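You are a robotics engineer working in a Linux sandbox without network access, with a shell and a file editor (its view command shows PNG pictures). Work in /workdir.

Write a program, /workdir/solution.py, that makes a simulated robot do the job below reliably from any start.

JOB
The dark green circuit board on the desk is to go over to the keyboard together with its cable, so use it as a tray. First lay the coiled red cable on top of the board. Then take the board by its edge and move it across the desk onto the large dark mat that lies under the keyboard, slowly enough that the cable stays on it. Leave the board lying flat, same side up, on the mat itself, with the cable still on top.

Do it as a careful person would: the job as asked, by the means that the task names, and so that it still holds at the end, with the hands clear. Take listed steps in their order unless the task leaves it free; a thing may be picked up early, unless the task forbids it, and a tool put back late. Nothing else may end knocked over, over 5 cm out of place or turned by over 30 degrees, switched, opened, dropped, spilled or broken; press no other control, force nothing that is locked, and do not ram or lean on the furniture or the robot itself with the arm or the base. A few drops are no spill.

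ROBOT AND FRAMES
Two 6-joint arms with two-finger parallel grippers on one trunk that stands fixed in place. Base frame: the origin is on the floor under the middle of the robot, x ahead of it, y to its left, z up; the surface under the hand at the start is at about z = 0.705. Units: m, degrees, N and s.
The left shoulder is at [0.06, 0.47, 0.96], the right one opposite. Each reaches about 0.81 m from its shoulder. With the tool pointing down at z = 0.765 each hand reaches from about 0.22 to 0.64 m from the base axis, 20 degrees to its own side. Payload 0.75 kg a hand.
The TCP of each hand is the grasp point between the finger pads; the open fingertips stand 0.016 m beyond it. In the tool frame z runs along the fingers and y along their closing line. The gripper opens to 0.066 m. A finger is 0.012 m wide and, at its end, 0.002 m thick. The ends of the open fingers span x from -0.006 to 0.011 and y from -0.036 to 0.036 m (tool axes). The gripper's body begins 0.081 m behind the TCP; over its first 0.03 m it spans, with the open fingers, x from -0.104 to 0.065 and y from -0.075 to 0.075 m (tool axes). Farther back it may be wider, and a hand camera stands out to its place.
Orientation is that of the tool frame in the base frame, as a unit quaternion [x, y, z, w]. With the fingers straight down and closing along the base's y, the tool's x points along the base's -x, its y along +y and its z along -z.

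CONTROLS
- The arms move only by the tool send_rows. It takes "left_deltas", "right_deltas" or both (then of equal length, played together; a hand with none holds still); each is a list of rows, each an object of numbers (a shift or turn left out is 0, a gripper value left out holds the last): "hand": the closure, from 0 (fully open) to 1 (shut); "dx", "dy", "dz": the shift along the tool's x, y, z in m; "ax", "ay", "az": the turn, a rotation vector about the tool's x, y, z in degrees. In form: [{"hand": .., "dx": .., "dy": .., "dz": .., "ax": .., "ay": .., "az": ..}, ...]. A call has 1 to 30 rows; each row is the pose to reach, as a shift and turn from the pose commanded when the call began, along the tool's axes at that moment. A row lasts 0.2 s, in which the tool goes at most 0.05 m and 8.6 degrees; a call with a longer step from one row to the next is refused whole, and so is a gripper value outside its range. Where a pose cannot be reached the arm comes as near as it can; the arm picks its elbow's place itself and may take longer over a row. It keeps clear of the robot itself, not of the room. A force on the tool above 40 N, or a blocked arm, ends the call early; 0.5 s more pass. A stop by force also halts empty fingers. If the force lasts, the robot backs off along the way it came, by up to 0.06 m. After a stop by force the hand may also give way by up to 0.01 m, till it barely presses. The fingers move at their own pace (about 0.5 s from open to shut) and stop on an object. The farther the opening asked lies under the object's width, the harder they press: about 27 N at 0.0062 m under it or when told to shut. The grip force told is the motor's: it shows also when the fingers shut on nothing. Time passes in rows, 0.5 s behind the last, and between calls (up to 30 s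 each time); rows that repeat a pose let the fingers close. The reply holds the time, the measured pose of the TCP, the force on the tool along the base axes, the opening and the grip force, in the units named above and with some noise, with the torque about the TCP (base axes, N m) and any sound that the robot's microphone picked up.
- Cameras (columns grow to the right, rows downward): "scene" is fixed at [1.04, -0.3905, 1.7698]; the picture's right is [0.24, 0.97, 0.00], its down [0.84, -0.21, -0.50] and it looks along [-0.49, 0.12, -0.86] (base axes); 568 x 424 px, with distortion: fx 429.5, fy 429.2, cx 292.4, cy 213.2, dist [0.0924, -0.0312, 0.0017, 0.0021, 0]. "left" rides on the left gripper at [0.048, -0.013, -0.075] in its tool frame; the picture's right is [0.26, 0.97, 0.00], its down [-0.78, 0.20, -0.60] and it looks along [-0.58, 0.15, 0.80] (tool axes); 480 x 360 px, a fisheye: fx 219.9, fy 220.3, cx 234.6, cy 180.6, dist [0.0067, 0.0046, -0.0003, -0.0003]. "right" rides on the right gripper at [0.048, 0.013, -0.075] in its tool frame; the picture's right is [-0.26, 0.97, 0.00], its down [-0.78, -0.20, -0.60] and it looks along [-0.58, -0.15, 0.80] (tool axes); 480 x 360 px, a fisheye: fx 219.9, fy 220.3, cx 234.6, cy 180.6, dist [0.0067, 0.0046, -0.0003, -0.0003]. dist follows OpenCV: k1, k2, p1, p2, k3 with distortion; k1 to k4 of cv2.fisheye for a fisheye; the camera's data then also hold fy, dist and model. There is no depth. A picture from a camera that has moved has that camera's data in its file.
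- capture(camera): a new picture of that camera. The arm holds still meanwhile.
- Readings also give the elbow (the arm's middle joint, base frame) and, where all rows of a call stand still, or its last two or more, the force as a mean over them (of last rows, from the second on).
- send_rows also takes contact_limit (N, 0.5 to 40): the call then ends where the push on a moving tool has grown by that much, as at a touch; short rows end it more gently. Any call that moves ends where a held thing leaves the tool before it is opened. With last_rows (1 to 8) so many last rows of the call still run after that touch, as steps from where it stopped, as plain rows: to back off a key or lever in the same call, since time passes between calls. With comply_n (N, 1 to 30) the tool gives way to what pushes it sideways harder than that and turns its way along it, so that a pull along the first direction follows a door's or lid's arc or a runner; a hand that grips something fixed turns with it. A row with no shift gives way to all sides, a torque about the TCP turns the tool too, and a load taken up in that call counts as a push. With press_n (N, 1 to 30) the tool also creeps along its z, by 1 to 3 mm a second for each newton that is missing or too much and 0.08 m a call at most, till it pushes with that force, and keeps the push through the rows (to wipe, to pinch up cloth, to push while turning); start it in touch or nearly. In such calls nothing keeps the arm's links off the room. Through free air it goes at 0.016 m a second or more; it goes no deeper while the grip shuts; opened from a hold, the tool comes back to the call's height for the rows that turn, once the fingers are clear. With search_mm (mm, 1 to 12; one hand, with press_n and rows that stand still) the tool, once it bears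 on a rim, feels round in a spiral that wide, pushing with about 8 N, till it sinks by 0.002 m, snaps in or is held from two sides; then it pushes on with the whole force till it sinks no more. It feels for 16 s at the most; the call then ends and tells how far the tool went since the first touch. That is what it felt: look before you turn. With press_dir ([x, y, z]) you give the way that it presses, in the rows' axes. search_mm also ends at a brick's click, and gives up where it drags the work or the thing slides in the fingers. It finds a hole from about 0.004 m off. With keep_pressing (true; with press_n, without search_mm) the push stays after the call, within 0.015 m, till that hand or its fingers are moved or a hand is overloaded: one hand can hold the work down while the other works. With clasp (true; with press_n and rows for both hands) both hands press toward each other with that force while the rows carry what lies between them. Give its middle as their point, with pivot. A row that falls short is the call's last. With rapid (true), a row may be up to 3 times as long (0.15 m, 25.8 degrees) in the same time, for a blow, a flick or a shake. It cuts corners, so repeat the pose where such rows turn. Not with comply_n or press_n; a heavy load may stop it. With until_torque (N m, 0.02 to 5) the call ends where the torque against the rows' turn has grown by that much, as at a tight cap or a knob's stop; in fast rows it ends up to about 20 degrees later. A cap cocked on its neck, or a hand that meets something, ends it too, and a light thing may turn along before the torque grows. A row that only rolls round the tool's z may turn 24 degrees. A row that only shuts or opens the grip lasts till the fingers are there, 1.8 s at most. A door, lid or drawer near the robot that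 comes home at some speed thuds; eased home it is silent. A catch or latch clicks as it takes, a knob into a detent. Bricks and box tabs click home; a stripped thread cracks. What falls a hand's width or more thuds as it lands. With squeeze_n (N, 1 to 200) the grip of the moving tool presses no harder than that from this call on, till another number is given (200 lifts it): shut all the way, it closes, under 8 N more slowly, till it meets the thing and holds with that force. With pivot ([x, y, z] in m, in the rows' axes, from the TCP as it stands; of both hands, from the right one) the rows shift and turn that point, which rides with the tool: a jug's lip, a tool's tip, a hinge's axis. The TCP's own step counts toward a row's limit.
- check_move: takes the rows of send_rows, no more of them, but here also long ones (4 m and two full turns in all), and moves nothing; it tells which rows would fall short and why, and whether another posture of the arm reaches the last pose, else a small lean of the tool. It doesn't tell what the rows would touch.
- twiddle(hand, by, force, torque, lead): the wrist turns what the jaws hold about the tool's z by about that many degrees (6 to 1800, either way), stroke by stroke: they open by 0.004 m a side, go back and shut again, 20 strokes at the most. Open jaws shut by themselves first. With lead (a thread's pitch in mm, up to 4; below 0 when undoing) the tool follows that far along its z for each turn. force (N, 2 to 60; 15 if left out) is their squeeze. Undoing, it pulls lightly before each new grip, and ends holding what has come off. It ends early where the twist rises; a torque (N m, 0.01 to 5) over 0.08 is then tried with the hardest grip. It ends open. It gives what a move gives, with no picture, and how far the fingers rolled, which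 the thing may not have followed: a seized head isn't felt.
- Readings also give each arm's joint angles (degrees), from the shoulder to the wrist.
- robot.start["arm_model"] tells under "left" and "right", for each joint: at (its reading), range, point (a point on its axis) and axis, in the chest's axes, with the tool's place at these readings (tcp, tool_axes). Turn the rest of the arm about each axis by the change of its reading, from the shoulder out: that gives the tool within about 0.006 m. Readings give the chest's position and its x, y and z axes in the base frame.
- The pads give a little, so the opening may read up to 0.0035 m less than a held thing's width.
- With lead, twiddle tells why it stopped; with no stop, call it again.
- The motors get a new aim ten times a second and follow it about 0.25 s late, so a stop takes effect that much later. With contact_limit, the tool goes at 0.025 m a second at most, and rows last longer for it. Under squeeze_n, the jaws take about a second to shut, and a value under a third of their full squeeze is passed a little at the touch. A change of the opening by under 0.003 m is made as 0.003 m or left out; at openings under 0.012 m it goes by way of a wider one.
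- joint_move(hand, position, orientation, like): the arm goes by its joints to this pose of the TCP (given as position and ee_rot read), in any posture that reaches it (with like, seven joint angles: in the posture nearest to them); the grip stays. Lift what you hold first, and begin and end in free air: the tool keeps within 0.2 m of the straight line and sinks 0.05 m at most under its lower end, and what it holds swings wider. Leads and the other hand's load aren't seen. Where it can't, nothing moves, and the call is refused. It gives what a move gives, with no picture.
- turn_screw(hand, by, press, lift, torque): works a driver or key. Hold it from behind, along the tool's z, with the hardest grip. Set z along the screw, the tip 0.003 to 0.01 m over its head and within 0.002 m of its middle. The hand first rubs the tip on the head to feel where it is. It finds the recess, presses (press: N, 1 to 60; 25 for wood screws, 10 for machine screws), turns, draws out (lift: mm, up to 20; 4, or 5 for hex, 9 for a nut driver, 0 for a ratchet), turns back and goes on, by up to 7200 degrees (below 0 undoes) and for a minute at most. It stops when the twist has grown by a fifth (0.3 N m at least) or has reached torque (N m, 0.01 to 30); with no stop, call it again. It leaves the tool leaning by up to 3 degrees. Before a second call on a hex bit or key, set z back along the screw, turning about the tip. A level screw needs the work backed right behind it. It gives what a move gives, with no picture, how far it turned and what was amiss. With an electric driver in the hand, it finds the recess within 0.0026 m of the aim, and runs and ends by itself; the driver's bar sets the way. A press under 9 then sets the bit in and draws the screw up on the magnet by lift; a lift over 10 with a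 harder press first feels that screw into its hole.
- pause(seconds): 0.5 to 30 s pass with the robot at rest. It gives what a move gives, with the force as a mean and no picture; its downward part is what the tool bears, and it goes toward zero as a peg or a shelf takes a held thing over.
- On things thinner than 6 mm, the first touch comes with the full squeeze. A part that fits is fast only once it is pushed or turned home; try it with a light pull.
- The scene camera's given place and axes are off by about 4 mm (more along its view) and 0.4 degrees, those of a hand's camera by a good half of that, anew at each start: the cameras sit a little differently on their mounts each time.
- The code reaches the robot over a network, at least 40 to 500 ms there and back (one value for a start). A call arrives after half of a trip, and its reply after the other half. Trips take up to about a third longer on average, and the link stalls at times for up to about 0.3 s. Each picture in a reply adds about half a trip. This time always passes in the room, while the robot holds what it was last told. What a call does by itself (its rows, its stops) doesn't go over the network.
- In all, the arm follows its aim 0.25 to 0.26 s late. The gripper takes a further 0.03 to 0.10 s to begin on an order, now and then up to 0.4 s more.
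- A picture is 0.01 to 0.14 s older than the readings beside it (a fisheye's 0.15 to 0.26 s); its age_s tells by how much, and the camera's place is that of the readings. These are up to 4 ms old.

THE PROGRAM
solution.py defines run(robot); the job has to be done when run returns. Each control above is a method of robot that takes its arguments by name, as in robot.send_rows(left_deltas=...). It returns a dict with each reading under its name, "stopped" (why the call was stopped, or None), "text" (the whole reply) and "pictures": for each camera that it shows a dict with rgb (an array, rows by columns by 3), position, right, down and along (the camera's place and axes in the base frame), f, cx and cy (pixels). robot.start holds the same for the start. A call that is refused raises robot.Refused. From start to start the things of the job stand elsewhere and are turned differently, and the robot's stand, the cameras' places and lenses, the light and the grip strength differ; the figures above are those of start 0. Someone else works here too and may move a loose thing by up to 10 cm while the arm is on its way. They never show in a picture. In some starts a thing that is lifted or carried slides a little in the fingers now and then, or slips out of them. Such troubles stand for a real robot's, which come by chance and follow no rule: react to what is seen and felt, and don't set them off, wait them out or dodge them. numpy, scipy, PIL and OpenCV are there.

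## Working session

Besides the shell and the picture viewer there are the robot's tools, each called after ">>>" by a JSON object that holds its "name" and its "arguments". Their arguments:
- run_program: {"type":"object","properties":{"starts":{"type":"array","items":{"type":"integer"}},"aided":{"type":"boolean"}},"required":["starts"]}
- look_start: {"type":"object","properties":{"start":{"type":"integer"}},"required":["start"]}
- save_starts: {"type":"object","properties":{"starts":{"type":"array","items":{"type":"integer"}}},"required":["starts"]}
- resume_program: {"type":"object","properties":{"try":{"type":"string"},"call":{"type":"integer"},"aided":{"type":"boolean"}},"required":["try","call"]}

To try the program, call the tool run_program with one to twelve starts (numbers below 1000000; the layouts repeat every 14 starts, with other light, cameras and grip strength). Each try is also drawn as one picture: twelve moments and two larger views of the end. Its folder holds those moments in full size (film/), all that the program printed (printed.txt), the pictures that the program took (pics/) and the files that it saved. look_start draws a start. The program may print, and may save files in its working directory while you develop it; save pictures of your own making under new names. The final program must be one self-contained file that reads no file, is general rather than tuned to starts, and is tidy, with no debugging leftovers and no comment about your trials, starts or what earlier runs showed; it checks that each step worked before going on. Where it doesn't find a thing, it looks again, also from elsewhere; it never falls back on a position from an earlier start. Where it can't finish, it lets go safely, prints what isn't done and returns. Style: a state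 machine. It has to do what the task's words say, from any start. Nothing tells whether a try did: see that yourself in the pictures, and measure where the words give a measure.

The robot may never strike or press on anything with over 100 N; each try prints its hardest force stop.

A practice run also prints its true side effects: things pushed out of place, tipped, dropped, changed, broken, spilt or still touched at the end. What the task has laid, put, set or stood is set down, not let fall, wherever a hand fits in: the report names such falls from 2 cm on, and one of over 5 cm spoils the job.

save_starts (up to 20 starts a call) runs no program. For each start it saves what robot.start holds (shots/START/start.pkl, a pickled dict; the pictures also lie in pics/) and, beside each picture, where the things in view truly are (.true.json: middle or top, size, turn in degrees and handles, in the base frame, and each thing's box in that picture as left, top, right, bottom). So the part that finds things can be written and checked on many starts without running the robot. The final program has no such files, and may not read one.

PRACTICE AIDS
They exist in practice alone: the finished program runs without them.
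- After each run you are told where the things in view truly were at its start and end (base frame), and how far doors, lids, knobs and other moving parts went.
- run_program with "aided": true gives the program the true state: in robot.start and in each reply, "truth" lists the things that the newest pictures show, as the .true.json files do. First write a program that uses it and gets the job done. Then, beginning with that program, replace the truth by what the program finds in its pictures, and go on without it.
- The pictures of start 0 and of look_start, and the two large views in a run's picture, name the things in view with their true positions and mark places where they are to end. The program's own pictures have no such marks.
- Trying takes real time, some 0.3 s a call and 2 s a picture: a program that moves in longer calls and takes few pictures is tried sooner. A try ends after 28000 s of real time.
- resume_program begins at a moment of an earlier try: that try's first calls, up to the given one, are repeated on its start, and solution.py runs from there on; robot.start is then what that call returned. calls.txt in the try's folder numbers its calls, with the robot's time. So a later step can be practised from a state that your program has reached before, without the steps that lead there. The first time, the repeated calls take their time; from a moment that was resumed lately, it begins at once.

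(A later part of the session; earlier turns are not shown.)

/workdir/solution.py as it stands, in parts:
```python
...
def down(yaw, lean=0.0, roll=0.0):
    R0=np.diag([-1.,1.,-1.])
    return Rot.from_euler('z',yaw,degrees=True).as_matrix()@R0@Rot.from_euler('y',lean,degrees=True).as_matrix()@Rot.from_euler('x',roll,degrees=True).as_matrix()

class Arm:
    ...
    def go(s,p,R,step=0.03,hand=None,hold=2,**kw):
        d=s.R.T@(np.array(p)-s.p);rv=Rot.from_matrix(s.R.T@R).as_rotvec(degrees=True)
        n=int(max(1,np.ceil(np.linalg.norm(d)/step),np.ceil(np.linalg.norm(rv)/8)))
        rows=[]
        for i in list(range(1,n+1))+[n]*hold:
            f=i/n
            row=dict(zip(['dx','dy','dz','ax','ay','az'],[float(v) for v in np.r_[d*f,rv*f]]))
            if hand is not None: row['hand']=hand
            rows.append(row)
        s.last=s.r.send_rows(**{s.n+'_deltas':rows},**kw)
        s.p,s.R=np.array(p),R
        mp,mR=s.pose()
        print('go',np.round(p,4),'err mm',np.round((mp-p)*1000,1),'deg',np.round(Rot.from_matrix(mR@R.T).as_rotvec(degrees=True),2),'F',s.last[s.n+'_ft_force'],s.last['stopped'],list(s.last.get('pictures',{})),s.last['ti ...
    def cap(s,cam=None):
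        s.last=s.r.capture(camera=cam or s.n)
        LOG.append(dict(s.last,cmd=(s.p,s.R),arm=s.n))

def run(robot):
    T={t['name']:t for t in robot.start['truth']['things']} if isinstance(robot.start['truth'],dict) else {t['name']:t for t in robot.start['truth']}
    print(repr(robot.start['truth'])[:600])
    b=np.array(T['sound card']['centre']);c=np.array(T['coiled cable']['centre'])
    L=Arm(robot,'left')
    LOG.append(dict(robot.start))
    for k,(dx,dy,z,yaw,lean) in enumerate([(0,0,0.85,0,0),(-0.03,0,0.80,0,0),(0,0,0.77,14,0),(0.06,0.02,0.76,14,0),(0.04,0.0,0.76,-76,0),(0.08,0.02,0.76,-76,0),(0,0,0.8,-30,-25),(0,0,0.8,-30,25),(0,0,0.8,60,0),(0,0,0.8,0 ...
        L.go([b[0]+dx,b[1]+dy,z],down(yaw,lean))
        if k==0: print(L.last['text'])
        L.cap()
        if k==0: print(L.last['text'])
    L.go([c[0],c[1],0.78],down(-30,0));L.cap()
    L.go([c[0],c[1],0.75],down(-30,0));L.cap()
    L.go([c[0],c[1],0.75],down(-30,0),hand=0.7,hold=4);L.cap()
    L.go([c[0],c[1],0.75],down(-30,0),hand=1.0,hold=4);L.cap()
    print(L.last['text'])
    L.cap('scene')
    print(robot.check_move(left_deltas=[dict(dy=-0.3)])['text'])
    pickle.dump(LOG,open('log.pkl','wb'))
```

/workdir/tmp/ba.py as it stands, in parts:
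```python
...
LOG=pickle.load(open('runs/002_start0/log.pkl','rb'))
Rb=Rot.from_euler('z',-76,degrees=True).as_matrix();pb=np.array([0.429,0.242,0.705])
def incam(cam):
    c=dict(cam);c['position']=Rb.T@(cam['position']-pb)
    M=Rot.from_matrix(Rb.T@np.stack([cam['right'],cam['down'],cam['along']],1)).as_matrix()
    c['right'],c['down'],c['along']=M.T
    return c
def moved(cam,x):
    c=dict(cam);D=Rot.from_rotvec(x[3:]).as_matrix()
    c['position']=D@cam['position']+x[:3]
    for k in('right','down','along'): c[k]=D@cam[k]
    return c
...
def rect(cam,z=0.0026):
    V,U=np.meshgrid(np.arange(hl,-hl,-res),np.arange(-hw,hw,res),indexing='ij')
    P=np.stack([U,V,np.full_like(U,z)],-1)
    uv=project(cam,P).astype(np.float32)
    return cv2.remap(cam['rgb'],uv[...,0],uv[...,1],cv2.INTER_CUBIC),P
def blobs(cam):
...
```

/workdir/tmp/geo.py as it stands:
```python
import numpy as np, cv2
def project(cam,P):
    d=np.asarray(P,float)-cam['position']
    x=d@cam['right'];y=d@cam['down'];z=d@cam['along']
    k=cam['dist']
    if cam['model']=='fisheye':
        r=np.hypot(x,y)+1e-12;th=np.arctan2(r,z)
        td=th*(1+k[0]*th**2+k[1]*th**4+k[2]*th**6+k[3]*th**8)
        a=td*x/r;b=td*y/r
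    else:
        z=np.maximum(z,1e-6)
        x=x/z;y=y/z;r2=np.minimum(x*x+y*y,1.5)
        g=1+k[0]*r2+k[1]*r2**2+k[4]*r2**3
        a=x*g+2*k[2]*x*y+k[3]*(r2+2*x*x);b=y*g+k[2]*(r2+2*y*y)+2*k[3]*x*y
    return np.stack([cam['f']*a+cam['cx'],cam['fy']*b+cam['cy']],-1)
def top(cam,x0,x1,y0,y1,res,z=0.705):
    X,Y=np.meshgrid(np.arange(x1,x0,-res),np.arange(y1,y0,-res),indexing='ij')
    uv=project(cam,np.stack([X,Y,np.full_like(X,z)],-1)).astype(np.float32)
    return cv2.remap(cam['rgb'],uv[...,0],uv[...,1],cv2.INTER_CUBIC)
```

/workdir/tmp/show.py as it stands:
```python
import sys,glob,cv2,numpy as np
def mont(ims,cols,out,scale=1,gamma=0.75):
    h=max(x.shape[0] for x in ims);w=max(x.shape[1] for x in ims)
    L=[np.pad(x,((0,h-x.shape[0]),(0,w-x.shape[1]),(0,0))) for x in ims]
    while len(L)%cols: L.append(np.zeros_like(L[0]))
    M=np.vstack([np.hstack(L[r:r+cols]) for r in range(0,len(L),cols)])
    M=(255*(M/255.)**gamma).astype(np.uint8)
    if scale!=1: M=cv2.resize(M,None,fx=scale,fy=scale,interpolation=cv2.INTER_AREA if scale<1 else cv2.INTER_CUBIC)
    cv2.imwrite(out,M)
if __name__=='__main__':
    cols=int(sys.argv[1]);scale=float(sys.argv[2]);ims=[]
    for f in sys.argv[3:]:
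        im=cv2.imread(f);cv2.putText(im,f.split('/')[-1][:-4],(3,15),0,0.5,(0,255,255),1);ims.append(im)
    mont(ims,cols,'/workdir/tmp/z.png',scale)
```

View /workdir/tmp/z.png

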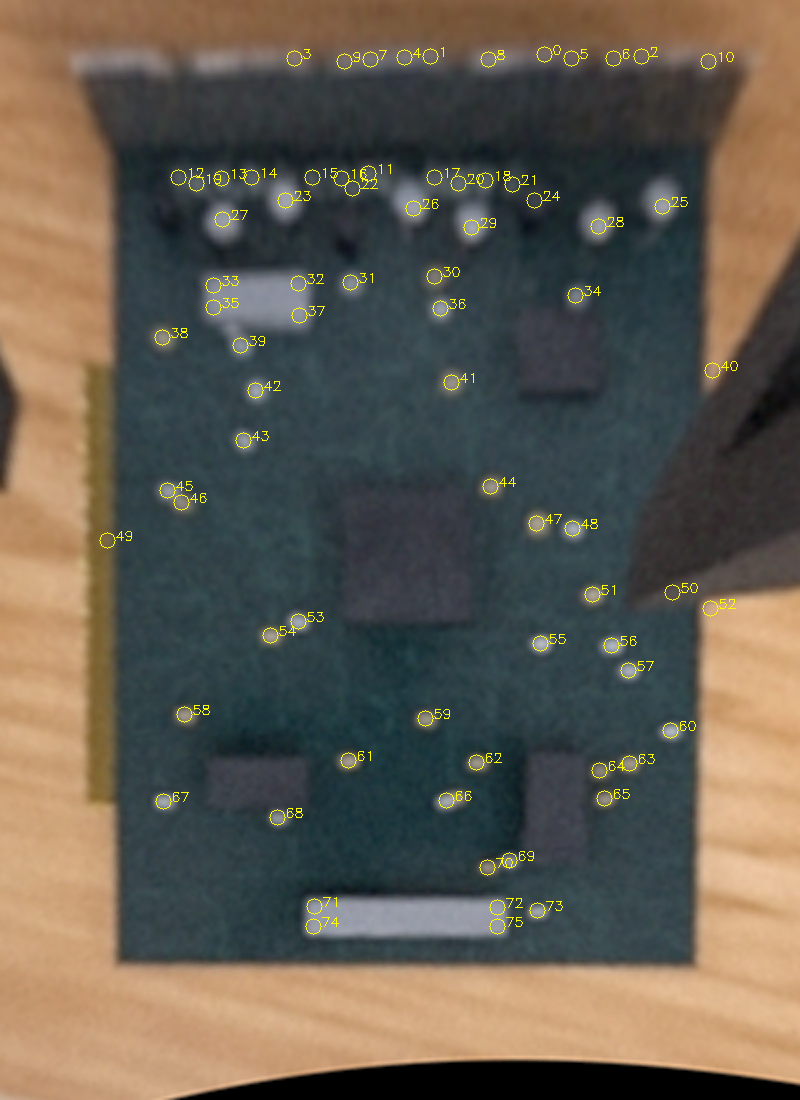

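```bash
cd /workdir; cat > tmp/kin.py <<'E'
import numpy as np
from scipy.spatial.transform import Rotation as Rot
J=[0,1,3,4,5,6]
class Kin:
    def __init__(s,start,n):
        m=start['arm_model'][n]
        C=np.array(start['chest axes']).T; c=np.array(start['chest position'])
        s.q0=np.radians(np.array(m['at'])[J]);s.pt=np.array(m['point'])[J]@C.T+c
        s.ax=np.array(m['axis'])[J]@C.T;s.ax/=np.linalg.norm(s.ax,axis=1)[:,None]
        s.tcp=C@m['tcp']+c;s.R0=Rot.from_matrix(C@np.array(m['tool_axes']).T).as_matrix()
        s.lim=np.radians(np.array(m['range'])[J])
    def fk(s,q,full=False):
        R=np.eye(3);t=np.zeros(3);A=[];P=[]
        for a,p,d in zip(s.ax,s.pt,q-s.q0):
            A.append(R@a);P.append(R@p+t)
            D=Rot.from_rotvec(a*d).as_matrix()
            t=t+R@(p-D@p);R=R@D
        p=R@s.tcp+t
        if full:
            A=np.array(A);P=np.array(P)
            return p,R@s.R0,np.vstack([np.cross(A,p-P).T,A.T]),A,P
        return p,R@s.R0
    def ik(s,p,R,q):
        q=q.copy()
        for i in range(50):
            a,B,Jm,_,_=s.fk(q,True)
            e=np.r_[p-a,Rot.from_matrix(R@B.T).as_rotvec()]
            if np.abs(e).max()<1e-6:break
            d=np.linalg.solve(Jm.T@Jm+1e-6*np.eye(6),Jm.T@e);q+=d*min(1,0.4/np.abs(d).max())
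        return q
def readq(r,n): return np.radians(np.array(r[n+'_joint angles'])[J])
def readpose(r,n): return np.array(r[n+'_position']),Rot.from_quat(r[n+'_ee_rot']).as_matrix()
E
cat > tmp/ba2.py <<'E'
import sys; sys.path.insert(0,'tmp')
from ba import *
from kin import *
np.set_printoptions(precision=2,suppress=True,linewidth=170)
x0,B=pickle.load(open('tmp/b0.pkl','rb'))
M=B[[30,31,36,38,39,41,42,43,44,45,46,47,48,51,53,54,55,56,57,58,59,60,61,62,63,64,65,66,67,68,73,70]]
views=[];obs=[]
for i in range(1,15):
    cam=incam(LOG[i]['pictures']['left']);x=x0.copy()
    for gate in (0.007,0.005,0.003,0.0015,0.001):
        c=moved(cam,x);D=blobs(c)
        if gate==0.007:
            d=(D[None,:,:2]-M[:,None,:2]).reshape(-1,2);d=d[np.linalg.norm(d,axis=1)<0.02]
            sc=np.exp(-((d[:,None]-d[None])**2).sum(-1)/0.002**2).sum(1);sh=d[sc.argmax()]
        else: sh=np.zeros(2)
        dist=np.linalg.norm(D[None,:,:2]-sh-M[:,None,:2],axis=2);j=dist.argmin(1);ok=dist.min(1)<min(gate,0.003)
        uv=project(c,D[j[ok]])
        r=least_squares(lambda x:np.r_[(project(moved(cam,x),M[ok])-uv).ravel(),(x[3:]-x0[3:])*10],x,loss='soft_l1',f_scale=0.5);x=r.x
    print(i,ok.sum(),np.std(r.fun),x[:3]*1000,np.degrees(x[3:]))
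    views.append((cam,x));obs.append((np.nonzero(ok)[0],uv))
n=len(views)
def f(z):
    Mx=np.c_[z[6*n:].reshape(-1,2),M[:,2]]
    return np.concatenate([(project(moved(views[k][0],z[6*k:6*k+6]),Mx[obs[k][0]])-obs[k][1]).ravel() for k in range(n)]+[(Mx-M).ravel()*100])
r=least_squares(f,np.r_[np.concatenate([v[1] for v in views]),M[:,:2].ravel()],loss='soft_l1',f_scale=0.3,x_scale='jac')
print('rms',np.std(r.fun))
M2=np.c_[r.x[6*n:].reshape(-1,2),M[:,2]]
pickle.dump((M2,r.x[:6*n].reshape(n,6)),open('tmp/b1.pkl','wb'))
K=Kin(LOG[0],'left')
for k in range(n):
    L=LOG[k+1];x=r.x[6*k:6*k+6];q=readq(L,'left');p,R=readpose(L,'left');a,A=K.fk(q)
    qc=K.ik(*L['cmd'],q);qm=K.ik(p,R,q)
    D=Rb@Rot.from_rotvec(x[3:]).as_matrix()@Rb.T
    pt=D@(p-pb)+Rb@x[:3]+pb
    qt=K.ik(pt,D@R,q)
    print(k+1,'q',np.degrees(q).round(0),'fk-read',(a-p)*1000,'read-cmd',np.degrees(qm-qc),'true-read',(pt-p)*1000,np.degrees(Rot.from_matrix(D).as_rotvec()),np.degrees(qt-qm))
ims=[]
for k in (1,4,5,9,0,3):
    c=moved(views[k][0],r.x[6*k:6*k+6])
    ims.append(rect(c,0.0016 if k!=0 and k!=3 else 0.018)[0][:,:,::-1])
mont(ims,3,'tmp/z.png',1.25)
E
python3 tmp/ba2.py
```

```text
1 31 0.1447636383020792 [-5.24 -1.   -1.86] [1.3  0.64 4.15]
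2 32 0.0 [-6.48  1.79 -3.02] [0.26 1.13 4.27]
3 31 0.1715817673103286 [-3.99  1.66 -1.72] [0.08 0.84 4.13]
4 15 0.34746680886205245 [2.46 1.77 1.23] [0.1  0.52 4.3 ]
5 21 0.41986128494793223 [ 2.82 -1.09 -0.  ] [-0.86  2.14  4.3 ]
6 21 0.4049826544186437 [ 6.68 -0.85  1.2 ] [-1.67  2.06  4.16]
7 28 0.18091220666652905 [-0.76  0.95 -4.37] [-0.9   0.58  4.58]
8 28 0.21029734077366427 [-4.73  1.57  1.25] [2.12 1.2  3.62]
9 30 0.2868301427800208 [-6.59  0.02 -1.23] [-0.86  0.9   4.06]
10 31 0.1835611082457345 [-4.01  1.37 -1.9 ] [0.54 0.86 4.18]
11 31 0.2127531458839284 [-9.29 -8.97  2.65] [-0.75  1.18  3.78]
12 30 0.2358658215197498 [-8.22 -8.38  2.87] [-0.87  1.27  3.85]
13 29 0.2433317789798978 [-8.21 -8.16  2.6 ] [-0.82  1.53  3.79]
14 27 0.23342887112498423 [-8.1  -8.11  2.54] [-0.75  1.3   3.69]
rms 0.10188319040332343Traceback (most recent call last):
  File "/workdir/tmp/ba2.py", line 31, in <module>
    L=LOG[k+1];x=r.x[6*k:6*k+6];q=readq(L,'left');p,R=readpose(L,'left');a,A=K.fk(q)
                                  ~~~~~^^^^^^^^^^
  File "/workdir/tmp/kin.py", line 31, in readq
    def readq(r,n): return np.radians(np.array(r[n+'_joint angles'])[J])
                                               ~^^^^^^^^^^^^^^^^^^^
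KeyError: 'left_joint angles'
```

```bash
cd /workdir; python3 -c "
import pickle
L=pickle.load(open('runs/002_start0/log.pkl','rb'))
print({k:(v if k not in('pictures','truth','cmd') else '..') for k,v in L[1].items()})
print({k:v for k,v in L[1]['pictures']['left'].items() if k!='rgb'})
"
```

```text
{'stopped': None, 'text': 'taken', 'taken': '', 'truth': '..', 'pictures': '..', 'cmd': '..', 'arm': 'left'}
{'position': array([0.3821, 0.228 , 0.9312]), 'right': array([-0.2533,  0.9674, -0.0089]), 'down': array([0.7722, 0.2078, 0.6003]), 'along': array([ 0.5826,  0.1452, -0.7997]), 'f': 219.9, 'cx': 234.6, 'cy': 180.6, 'fy': 220.3, 'dist': array([ 0.0067,  0.0046, -0.0003, -0.0003]), 'model': 'fisheye', 'age_s': 0.224}
```

```bash
cd /workdir; cat >> tmp/kin.py <<'E'
def campose(c): return np.array(c['position']),Rot.from_matrix(np.stack([c['right'],c['down'],c['along']],1)).as_matrix()
def toolfromcam(start,n,c):
    p0,R0=readpose(start,n);c0,C0=campose(start['pictures'][n]);c1,C1=campose(c)
    D=C1@C0.T
    return c1+D@(p0-c0),D@R0
E
python3 - <<'E'
s=open('/workdir/tmp/ba2.py').read()
s=s.replace("q=readq(L,'left');p,R=readpose(L,'left');a,A=K.fk(q)","p,R=toolfromcam(LOG[0],'left',L['pictures']['left']);q=K.ik(p,R,K.q0);a,A=K.fk(q)")
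s=s.replace("'fk-read',(a-p)*1000,","").replace("    print(i,ok.sum()","    #print(i,ok.sum()")
open('/workdir/tmp/ba2.py','w').write(s)
E
python3 tmp/ba2.py
```

```text
rms 0.10188319040332343
1 q [32. 24. 97.  0. 59. 31.] read-cmd [ 0.03 -0.59 -0.4   0.15  0.4  -0.23] true-read [ 3.33  0.92 -1.31] [1.62 2.06 4.14] [-0.22  1.99 -3.07 -0.29  3.68  4.07]
2 q [ 34.  26. 106.   0.  48.  33.] read-cmd [-0.38 -0.73 -0.34  0.14  0.3  -0.8 ] true-read [ 3.69  2.5  -1.33] [1.39 2.1  4.2 ] [-0.58  1.66 -2.67  0.02  3.52  3.62]
3 q [ 32.  33. 100.   0.  46.  45.] read-cmd [-0.15 -0.72  0.55  0.3  -0.15 -0.82] true-read [ 3.11  2.7  -1.5 ] [1.36 2.08 4.19] [-0.51  1.56 -2.68 -0.05  3.58  3.74]
4 q [26. 41. 87.  0. 51. 39.] read-cmd [-0.04 -0.38  0.04  0.42 -0.2  -0.27] true-read [ 2.38  1.18 -0.82] [1.45 1.68 4.1 ] [-0.03  1.5  -2.82 -0.67  3.46  4.48]
5 q [ 29.  41.  90.   0.  50. -47.] read-cmd [-0.18  1.03 -0.32  0.36 -0.03  0.05] true-read [ 0.8  -0.88 -1.61] [0.91 1.66 4.15] [-0.01  1.34 -2.32  0.15  2.85  4.06]
6 q [ 25.  43.  82.   0.  54. -51.] read-cmd [ 0.19 -0.74  0.54  0.35 -0.54  0.06] true-read [ 0.79 -1.66 -1.34] [0.67 1.72 4.15] [ 0.08  1.43 -2.57  0.16  2.96  4.16]
7 q [ 32.  23. 120.  -4.  14.   6.] read-cmd [-0.03  1.23 -0.5  -0.07  0.63  0.11] true-read [ 4.19  1.28 -4.1 ] [-0.07  2.42  4.18] [-0.33  1.36 -2.24 -0.12  2.98  4.13]
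8 q [32. 45. 74.  1. 85.  1.] read-cmd [ 0.11 -0.8   0.53  0.2  -0.48  0.09] true-read [2.56 0.76 0.8 ] [2.52 1.01 3.56] [-0.24  1.84 -3.1  -0.05  3.4   3.75]
9 q [32. 32. 99.  1. 51. 91.] read-cmd [-0.12  1.5  -0.19  0.5   0.08 -0.4 ] true-read [ 2.08  4.16 -1.18] [1.46 2.45 4.16] [-0.71  1.55 -2.56  0.21  3.82  3.36]
10 q [32. 31. 99.  0. 51. 32.] read-cmd [ 0.01  1.4  -0.06  0.24 -0.11  0.17] true-read [ 3.24  1.97 -1.4 ] [1.46 1.99 4.18] [-0.43  1.69 -2.79 -0.07  3.56  3.81]
11 q [49. 46. 73. -0. 61. 19.] read-cmd [-0.29 -0.67  0.14 -0.03  0.07  0.  ] true-read [ 2.92  3.56 -1.43] [1.56 1.53 4.05] [-0.56  1.46 -2.55  0.17  3.27  3.41]
12 q [49. 49. 73.  0. 58. 19.] read-cmd [-0.26 -0.62 -0.24 -0.01  0.67 -0.06] true-read [ 3.19  3.49 -1.13] [1.51 1.54 4.11] [-0.59  1.43 -2.64  0.23  3.35  3.4 ]
13 q [49. 49. 73. -0. 58. 19.] read-cmd [-0.2  -0.61 -0.17 -0.12  0.3   0.09] true-read [ 3.26  3.34 -1.95] [1.72 1.55 4.06] [-0.54  1.66 -2.93  0.08  3.58  3.48]
14 q [49. 49. 73. -0. 58. 19.] read-cmd [-0.19 -0.52 -0.23 -0.11  0.31  0.08] true-read [ 2.96  3.38 -1.5 ] [1.55 1.42 3.98] [-0.52  1.43 -2.55  0.09  3.23  3.41]
```

View /workdir/tmp/z.png

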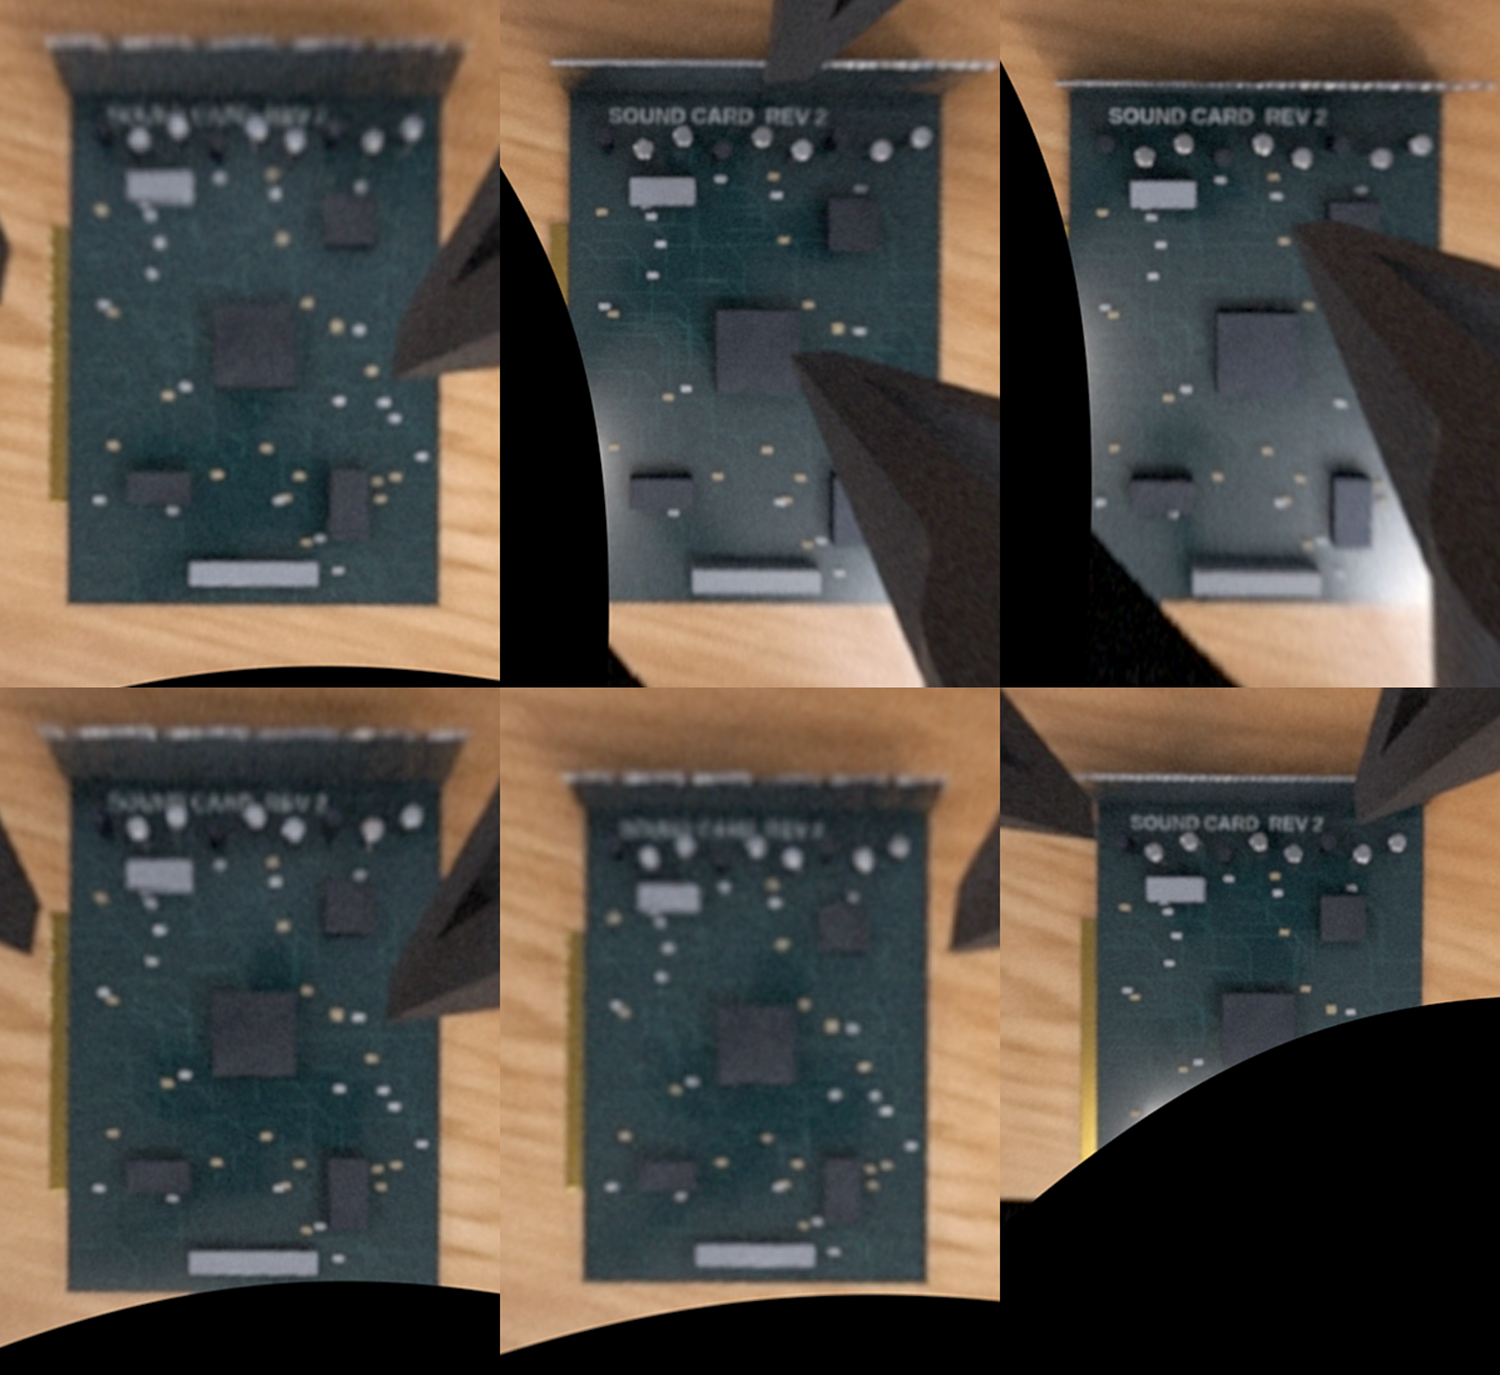

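```bash
cd /workdir; python3 - <<'E'
s=open('solution.py').read()
s=s[:s.index('    def cap(s')]
s=s.replace("        print('go'","        #print('go'")
s+='''    def cap(s,cam=None):
        c=s.r.capture(camera=cam or s.n)
        LOG.append(dict(s.last,pictures=c['pictures'],truth=c['truth'],cmd=(s.p,s.R),arm=s.n))

def run(robot):
    T={t['name']:t for t in robot.start['truth']}
    b=np.array(T['sound card']['centre']);c=np.array(T['coiled cable']['centre'])
    L=Arm(robot,'left');Rr=Arm(robot,'right')
    LOG.append(dict(robot.start))
    Rr.go([0.36,-0.28,0.97],down(20));Rr.cap()
    rng=np.random.default_rng(int(b[0]*1e4))
    k=0
    while k<18:
        yaw=rng.uniform(-130,60);lean=rng.uniform(-20,20);roll=rng.uniform(-15,15);z=rng.uniform(0.78,0.88)
        R=down(yaw,lean,roll)
        p=b-R@np.array([0.025,rng.uniform(-0.08,0.08),0])-R[:,2]*(z-0.71)*0.6;p[2]=z
        w=p-0.2*R[:,2]
        if np.linalg.norm(w-[0.06,0.47,0.96])>0.58 or p[0]<0.32: continue
        if np.linalg.norm(Rot.from_matrix(L.R.T@R).as_rotvec(degrees=True))>170: continue
        L.go(p,R);L.cap();k+=1
    for p,yaw in [([0.40,0.05,0.90],-20),([0.36,0.0,0.82],0),([0.36,0.08,0.92],-60),([0.36,0.06,0.95],0)]:
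        L.go(p,down(yaw));L.cap()
    L.go([0.36,0.40,1.0],down(0));L.cap('scene')
    for p,yaw,lean in [([0.38,0.0,0.92],0,0),([0.38,0.0,0.82],30,0),([0.40,0.05,0.85],60,-20),([0.36,-0.02,0.78],0,0),([0.36,-0.12,0.90],0,0),([0.36,-0.12,0.98],30,0)]:
        Rr.go(p,down(yaw,lean));Rr.cap()
    pickle.dump(LOG,open('log.pkl','wb'))
'''
open('solution.py','w').write(s)
E
```

```text
(no output)
```

>>> {"name": "run_program", "arguments": {"starts": [1,4,12], "aided": true}}

```text
start 1: the program ran to its end; ended at 79 s after 60 calls; force stops 0; side effects: none; picture: runs/003_start1/film.png
truly, at the start (base frame, m): coiled cable middle [0.42, 0.055, 0.712], turned -90.0 degrees; sound card middle [0.403, 0.235, 0.714], turned 135.0 degrees; desk pad middle [0.417, -0.41, 0.696], turned -90.0 degrees; control key middle [0.486, -0.269, 0.726], slid to -0.0 (shut 0.0, open 0.004); function key middle [0.469, -0.289, 0.726], slid to -0.0 (shut 0.0, open 0.004); alt key middle [0.454, -0.308, 0.726], slid to -0.0 (shut 0.0, open 0.004); shift key middle [0.496, -0.287, 0.727], slid to -0.0 (shut 0.0, open 0.004); letter z key middle [0.476, -0.311, 0.727], slid to -0.0 (shut 0.0, open 0.004); letter x key middle [0.464, -0.325, 0.727], slid to -0.0 (shut 0.0, open 0.004); caps lock key middle [0.514, -0.296, 0.728], slid to -0.0 (shut 0.0, open 0.004); letter c key middle [0.452, -0.34, 0.727], slid to -0.0 (shut 0.0, open 0.004); letter a key middle [0.497, -0.316, 0.728], slid to -0.0 (shut 0.0, open 0.004); letter s key middle [0.485, -0.33, 0.728], slid to -0.0 (shut 0.0, open 0.004); letter v key middle [0.44, -0.354, 0.727], slid to -0.0 (shut 0.0, open 0.004); space key middle [0.404, -0.367, 0.726], slid to -0.0 (shut 0.0, open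 0.004); letter d key middle [0.472, -0.345, 0.728], slid to -0.0 (shut 0.0, open 0.004)
truly, at the end (base frame, m): coiled cable middle [0.42, 0.055, 0.712], turned -90.0 degrees; sound card middle [0.475, 0.254, 0.714], turned 135.0 degrees; desk pad middle [0.417, -0.41, 0.696], turned -90.0 degrees; control key middle [0.486, -0.269, 0.726], slid to -0.0 (shut 0.0, open 0.004); function key middle [0.469, -0.289, 0.726], slid to -0.0 (shut 0.0, open 0.004); alt key middle [0.454, -0.308, 0.726], slid to -0.0 (shut 0.0, open 0.004); shift key middle [0.496, -0.287, 0.727], slid to -0.0 (shut 0.0, open 0.004); letter z key middle [0.476, -0.311, 0.727], slid to -0.0 (shut 0.0, open 0.004); letter x key middle [0.464, -0.325, 0.727], slid to -0.0 (shut 0.0, open 0.004); caps lock key middle [0.514, -0.296, 0.728], slid to -0.0 (shut 0.0, open 0.004); letter a key middle [0.497, -0.316, 0.728], slid to -0.0 (shut 0.0, open 0.004); letter c key middle [0.452, -0.34, 0.727], slid to -0.0 (shut 0.0, open 0.004); letter s key middle [0.485, -0.33, 0.728], slid to -0.0 (shut 0.0, open 0.004); letter v key middle [0.44, -0.354, 0.727], slid to -0.0 (shut 0.0, open 0.004); tab key middle [0.53, -0.306, 0.729], slid to -0.0 (shut 0.0, open 0.004); letter d key middle [0.472, -0.345, 0.728], slid to -0.0 (shut 0.0, open 0.004)
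truly, parts that move: control key slides from 0 (shut) to 4 (open) mm: -0 at the start, -0 to -0 on the way, -0 at the end; function key slides from 0 (shut) to 4 (open) mm: -0 at the start, -0 to -0 on the way, -0 at the end; alt key slides from 0 (shut) to 4 (open) mm: -0 at the start, -0 to -0 on the way, -0 at the end; shift key slides from 0 (shut) to 4 (open) mm: -0 at the start, -0 to -0 on the way, -0 at the end; letter z key slides from 0 (shut) to 4 (open) mm: -0 at the start, -0 to -0 on the way, -0 at the end; letter x key slides from 0 (shut) to 4 (open) mm: -0 at the start, -0 to -0 on the way, -0 at the end; caps lock key slides from 0 (shut) to 4 (open) mm: -0 at the start, -0 to -0 on the way, -0 at the end; letter c key slides from 0 (shut) to 4 (open) mm: -0 at the start, -0 to -0 on the way, -0 at the end

start 4: the program ran to its end; ended at 99 s after 60 calls; force stops 0; side effects: none; picture: runs/003_start4/film.png
truly, at the start (base frame, m): coiled cable middle [0.417, 0.083, 0.712], turned -18.0 degrees; sound card middle [0.537, 0.245, 0.714], turned 178.0 degrees; desk pad middle [0.417, -0.41, 0.696], turned -90.0 degrees; control key middle [0.486, -0.269, 0.726], slid to -0.0 (shut 0.0, open 0.004); function key middle [0.469, -0.289, 0.726], slid to -0.0 (shut 0.0, open 0.004); shift key middle [0.496, -0.287, 0.727], slid to -0.0 (shut 0.0, open 0.004); alt key middle [0.454, -0.308, 0.726], slid to -0.0 (shut 0.0, open 0.004); letter z key middle [0.476, -0.311, 0.727], slid to -0.0 (shut 0.0, open 0.004); caps lock key middle [0.514, -0.296, 0.728], slid to -0.0 (shut 0.0, open 0.004); letter x key middle [0.464, -0.325, 0.727], slid to -0.0 (shut 0.0, open 0.004); letter a key middle [0.497, -0.316, 0.728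], slid to -0.0 (shut 0.0, open 0.004); tab key middle [0.53, -0.306, 0.729], slid to -0.0 (shut 0.0, open 0.004); letter s key middle [0.485, -0.33, 0.728], slid to -0.0 (shut 0.0, open 0.004); letter c key middle [0.452, -0.34, 0.727], slid to -0.0 (shut 0.0, open 0.004); letter q key middle [0.515, -0.324, 0.729], slid to -0.0 (shut 0.0, open 0.004); letter d key middle [0.472, -0.345, 0.728], slid to -0.0 (shut 0.0, open 0.004)
truly, at the end (base frame, m): coiled cable middle [0.417, 0.083, 0.712], turned -18.0 degrees; sound card middle [0.537, 0.245, 0.714], turned 178.0 degrees; desk pad middle [0.417, -0.41, 0.696], turned -90.0 degrees; control key middle [0.486, -0.269, 0.726], slid to -0.0 (shut 0.0, open 0.004); function key middle [0.469, -0.289, 0.726], slid to -0.0 (shut 0.0, open 0.004); alt key middle [0.454, -0.308, 0.726], slid to -0.0 (shut 0.0, open 0.004); shift key middle [0.496, -0.287, 0.727], slid to -0.0 (shut 0.0, open 0.004); letter z key middle [0.476, -0.311, 0.727], slid to -0.0 (shut 0.0, open 0.004); letter x key middle [0.464, -0.325, 0.727], slid to -0.0 (shut 0.0, open 0.004); caps lock key middle [0.514, -0.296, 0.728], slid to -0.0 (shut 0.0, open 0.004); letter a key middle [0.497, -0.316, 0.728], slid to -0.0 (shut 0.0, open 0.004); letter c key middle [0.452, -0.34, 0.727], slid to -0.0 (shut 0.0, open 0.004); letter s key middle [0.485, -0.33, 0.728], slid to -0.0 (shut 0.0, open 0.004); letter v key middle [0.44, -0.354, 0.727], slid to -0.0 (shut 0.0, open 0.004); tab key middle [0.53, -0.306, 0.729], slid to -0.0 (shut 0.0, open 0.004); letter d key middle [0.472, -0.345, 0.728], slid to -0.0 (shut 0.0, open 0.004)
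truly, parts that move: control key slides from 0 (shut) to 4 (open) mm: -0 at the start, -0 to -0 on the way, -0 at the end; function key slides from 0 (shut) to 4 (open) mm: -0 at the start, -0 to -0 on the way, -0 at the end; shift key slides from 0 (shut) to 4 (open) mm: -0 at the start, -0 to -0 on the way, -0 at the end; alt key slides from 0 (shut) to 4 (open) mm: -0 at the start, -0 to -0 on the way, -0 at the end; letter z key slides from 0 (shut) to 4 (open) mm: -0 at the start, -0 to -0 on the way, -0 at the end; caps lock key slides from 0 (shut) to 4 (open) mm: -0 at the start, -0 to -0 on the way, -0 at the end; letter x key slides from 0 (shut) to 4 (open) mm: -0 at the start, -0 to -0 on the way, -0 at the end; letter a key slides from 0 (shut) to 4 (open) mm: -0 at the start, -0 to -0 on the way, -0 at the end

start 12: the program ran to its end; ended at 78 s after 60 calls; force stops 0; side effects: none; picture: runs/003_start12/film.png
truly, at the start (base frame, m): coiled cable middle [0.402, 0.047, 0.712], turned 117.0 degrees; sound card middle [0.385, 0.252, 0.714], turned -81.0 degrees; desk pad middle [0.417, -0.46, 0.696], turned -90.0 degrees; control key middle [0.486, -0.319, 0.726], slid to -0.0 (shut 0.0, open 0.004); function key middle [0.469, -0.339, 0.726], slid to -0.0 (shut 0.0, open 0.004); alt key middle [0.454, -0.358, 0.726], slid to -0.0 (shut 0.0, open 0.004); shift key middle [0.496, -0.337, 0.727], slid to -0.0 (shut 0.0, open 0.004); letter z key middle [0.476, -0.361, 0.727], slid to -0.0 (shut 0.0, open 0.004); caps lock key middle [0.514, -0.346, 0.728], slid to -0.0 (shut 0.0, open 0.004); letter x key middle [0.464, -0.375, 0.727], slid to -0.0 (shut 0.0, open 0.004); letter a key middle [0.497, -0.366, 0.728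], slid to -0.0 (shut 0.0, open 0.004); letter c key middle [0.452, -0.39, 0.727], slid to -0.0 (shut 0.0, open 0.004); letter s key middle [0.485, -0.38, 0.728], slid to -0.0 (shut 0.0, open 0.004); tab key middle [0.53, -0.356, 0.729], slid to -0.0 (shut 0.0, open 0.004); letter v key middle [0.44, -0.404, 0.727], slid to -0.0 (shut 0.0, open 0.004); letter d key middle [0.472, -0.395, 0.728], slid to -0.0 (shut 0.0, open 0.004)
truly, at the end (base frame, m): coiled cable middle [0.402, 0.047, 0.712], turned 117.0 degrees; sound card middle [0.385, 0.252, 0.714], turned -81.0 degrees; desk pad middle [0.417, -0.46, 0.696], turned -90.0 degrees; control key middle [0.486, -0.319, 0.726], slid to -0.0 (shut 0.0, open 0.004); function key middle [0.469, -0.339, 0.726], slid to -0.0 (shut 0.0, open 0.004); shift key middle [0.496, -0.337, 0.727], slid to -0.0 (shut 0.0, open 0.004); alt key middle [0.454, -0.358, 0.726], slid to -0.0 (shut 0.0, open 0.004); letter z key middle [0.476, -0.361, 0.727], slid to -0.0 (shut 0.0, open 0.004); caps lock key middle [0.514, -0.346, 0.728], slid to -0.0 (shut 0.0, open 0.004); letter x key middle [0.464, -0.375, 0.727], slid to -0.0 (shut 0.0, open 0.004); letter a key middle [0.497, -0.366, 0.728], slid to -0.0 (shut 0.0, open 0.004); letter c key middle [0.452, -0.39, 0.727], slid to -0.0 (shut 0.0, open 0.004); letter s key middle [0.485, -0.38, 0.728], slid to -0.0 (shut 0.0, open 0.004); tab key middle [0.53, -0.356, 0.729], slid to -0.0 (shut 0.0, open 0.004); letter v key middle [0.44, -0.404, 0.727], slid to -0.0 (shut 0.0, open 0.004); letter q key middle [0.515, -0.374, 0.729], slid to -0.0 (shut 0.0, open 0.004)
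truly, parts that move: control key slides from 0 (shut) to 4 (open) mm: -0 at the start, -0 to -0 on the way, -0 at the end; function key slides from 0 (shut) to 4 (open) mm: -0 at the start, -0 to -0 on the way, -0 at the end; alt key slides from 0 (shut) to 4 (open) mm: -0 at the start, -0 to -0 on the way, -0 at the end; shift key slides from 0 (shut) to 4 (open) mm: -0 at the start, -0 to -0 on the way, -0 at the end; letter z key slides from 0 (shut) to 4 (open) mm: -0 at the start, -0 to -0 on the way, -0 at the end; caps lock key slides from 0 (shut) to 4 (open) mm: -0 at the start, -0 to -0 on the way, -0 at the end; letter x key slides from 0 (shut) to 4 (open) mm: -0 at the start, -0 to -0 on the way, -0 at the end; letter a key slides from 0 (shut) to 4 (open) mm: -0 at the start, -0 to -0 on the way, -0 at the end
```

```bash
cd /workdir; cat > tmp/ba3.py <<'E'
import sys; sys.path.insert(0,'tmp')
from ba import moved,blobs,rect,res
from geo import *
from kin import *
import pickle
from scipy.optimize import least_squares
np.set_printoptions(precision=2,suppress=True,linewidth=190)
M,_=pickle.load(open('tmp/b1.pkl','rb'))
M=M.copy();M[:,0]-=0.0013;M[:,1]+=0.0005;M[:,:2]*=1.014
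out={}
for run in ['003_start1','003_start4','003_start12']:
    LOG=pickle.load(open(f'runs/{run}/log.pkl','rb'));data=[]
    for i,L in enumerate(LOG[1:]):
        n=L['arm']
        if n not in L['pictures']: continue
        T=[t for t in L['truth'] if t['name']=='sound card']
        if not T: continue
        Rb=Rot.from_euler('z',T[0]['yaw'],degrees=True).as_matrix();pb=np.r_[T[0]['centre'][:2],0.705]
        cam=dict(L['pictures'][n]);c0,C0=campose(cam);cam['position']=Rb.T@(c0-pb);cam['right'],cam['down'],cam['along']=(Rb.T@C0).T
        D=blobs(cam)
        if len(D)<8: print(run,i,'few');continue
        best=(0,)
        for a in np.radians(np.arange(-8,8.1,1)):
          for sc in (0.94,0.97,1,1.03,1.06):
            Mr=sc*M[:,:2]@np.array([[np.cos(a),np.sin(a)],[-np.sin(a),np.cos(a)]])
            d=(D[None,:,:2]-Mr[:,None]).reshape(-1,2);d=d[np.linalg.norm(d,axis=1)<0.025]
            if not len(d): continue
            s=np.exp(-((d[:,None]-d[None])**2).sum(-1)/0.002**2).sum(1)
            if s.max()>best[0]: best=(s.max(),Mr+d[s.argmax()])
        x=np.zeros(6)
        for it,gate in enumerate((0.003,0.003,0.002,0.0015,0.001)):
            c=moved(cam,x);D=blobs(c)
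            dist=np.linalg.norm(D[None,:,:2]-(best[1] if it==0 else M[:,:2])[:,None],axis=2);j=dist.argmin(1);ok=dist.min(1)<gate
            if ok.sum()<4: break
            uv=project(c,D[j[ok]])
            r=least_squares(lambda x:np.r_[(project(moved(cam,x),M[ok])-uv).ravel(),x[3:]*10],x,loss='soft_l1',f_scale=0.5);x=r.x
        if ok.sum()<12: print(run,i,'bad',ok.sum());continue
        data.append(dict(i=i,arm=n,cam=cam,x=x,idx=np.nonzero(ok)[0],uv=uv,Rb=Rb,pb=pb,L={k:v for k,v in L.items() if k!='pictures'},pic=L['pictures'][n]))
    out[run]=(LOG[0],data)
    print(run,len(data),[len(d['idx']) for d in data])
# refine model
for it in range(15):
    ds=[d for r in out.values() for d in r[1] if d['arm']=='left']
    for k in range(len(M)):
        o=[(moved(d['cam'],d['x']),d['uv'][list(d['idx']).index(k)]) for d in ds if k in d['idx']]
        if it%5==0 or it==14:
            f=lambda p:np.concatenate([project(c,np.r_[p,M[k,2]])-u for c,u in o])
            r=least_squares(f,M[k,:2],loss='soft_l1',f_scale=0.3,x_scale=0.001);M[k,:2]=r.x
            if it==14: print(k,len(o),M[k]*1000,np.std(r.fun).round(2))
    if it%5==0:
      for d in [d for r in out.values() for d in r[1]]:
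        r=least_squares(lambda x:(project(moved(d['cam'],x),M[d['idx']])-d['uv']).ravel(),d['x'],loss='soft_l1',f_scale=0.3);d['x']=r.x;d['rms']=np.std(r.fun)
pickle.dump((M,out),open('tmp/b3.pkl','wb'))
E
time python3 tmp/ba3.py
```

```text
003_start1 0 few
003_start1 20 bad 10
003_start1 25 few
003_start1 27 bad 3
003_start1 28 bad 9
003_start1 29 few
003_start1 23 [19, 32, 26, 32, 30, 27, 31, 18, 32, 24, 31, 28, 25, 31, 21, 28, 24, 27, 30, 31, 17, 23, 14]
003_start4 0 bad 3
003_start4 20 bad 7
003_start4 22 bad 5
003_start4 24 bad 8
003_start4 25 bad 11
003_start4 27 bad 7
003_start4 28 bad 3
003_start4 29 bad 5
003_start4 21 [32, 32, 32, 31, 31, 32, 32, 31, 22, 30, 32, 32, 32, 32, 31, 32, 32, 32, 23, 30, 19]
003_start12 0 bad 3
003_start12 25 bad 7
003_start12 26 bad 7
003_start12 27 bad 8
003_start12 28 bad 5
003_start12 29 bad 3
003_start12 23 [30, 32, 32, 30, 32, 32, 32, 32, 31, 30, 23, 32, 28, 32, 32, 32, 29, 32, 31, 21, 26, 29, 31]
0 56 [ 5.66 54.88  2.6 ] 0.13
1 60 [-11.22  53.82   2.6 ] 0.12
2 61 [ 6.72 48.63  2.6 ] 0.1
3 56 [-49.41  43.34   2.6 ] 0.1
4 57 [-33.57  41.64   2.6 ] 0.14
5 61 [ 9.08 34.25  2.6 ] 0.11
6 59 [-30.56  32.99   2.6 ] 0.1
7 57 [-33.07  22.91   2.6 ] 0.16
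8 61 [17.04 13.41  2.6 ] 0.1
9 55 [-48.59  12.88   2.6 ] 0.1
10 48 [-45.77  10.4    2.6 ] 0.13
11 61 [26.47  5.79  2.6 ] 0.1
12 61 [33.6   4.89  2.6 ] 0.09
13 60 [37.76 -8.43  2.6 ] 0.12
14 60 [-22.42 -13.58   2.6 ] 0.11
15 60 [-28.11 -16.37   2.6 ] 0.12
16 60 [ 27.38 -18.15   2.6 ] 0.08
17 57 [ 41.61 -18.69   2.6 ] 0.09
18 57 [ 45.23 -23.92   2.6 ] 0.08
19 56 [-45.7  -32.53   2.6 ] 0.1
20 63 [  3.84 -33.45   2.6 ] 0.11
21 54 [ 53.98 -36.05   2.6 ] 0.09
22 58 [-12.05 -41.9    2.6 ] 0.11
23 59 [ 14.42 -42.4    2.6 ] 0.1
24 55 [ 45.64 -42.79   2.6 ] 0.09
25 56 [ 39.62 -44.08   2.6 ] 0.13
26 56 [ 40.82 -49.86   2.6 ] 0.12
27 62 [  8.22 -50.16   2.6 ] 0.19
28 54 [-50.15 -50.21   2.6 ] 0.11
29 51 [-26.45 -53.63   2.6 ] 0.15
30 53 [ 27.04 -73.     2.6 ] 0.09
31 53 [ 16.67 -63.85   2.6 ] 0.13
real	0m20.934s
user	0m18.589s
sys	0m3.258s
```

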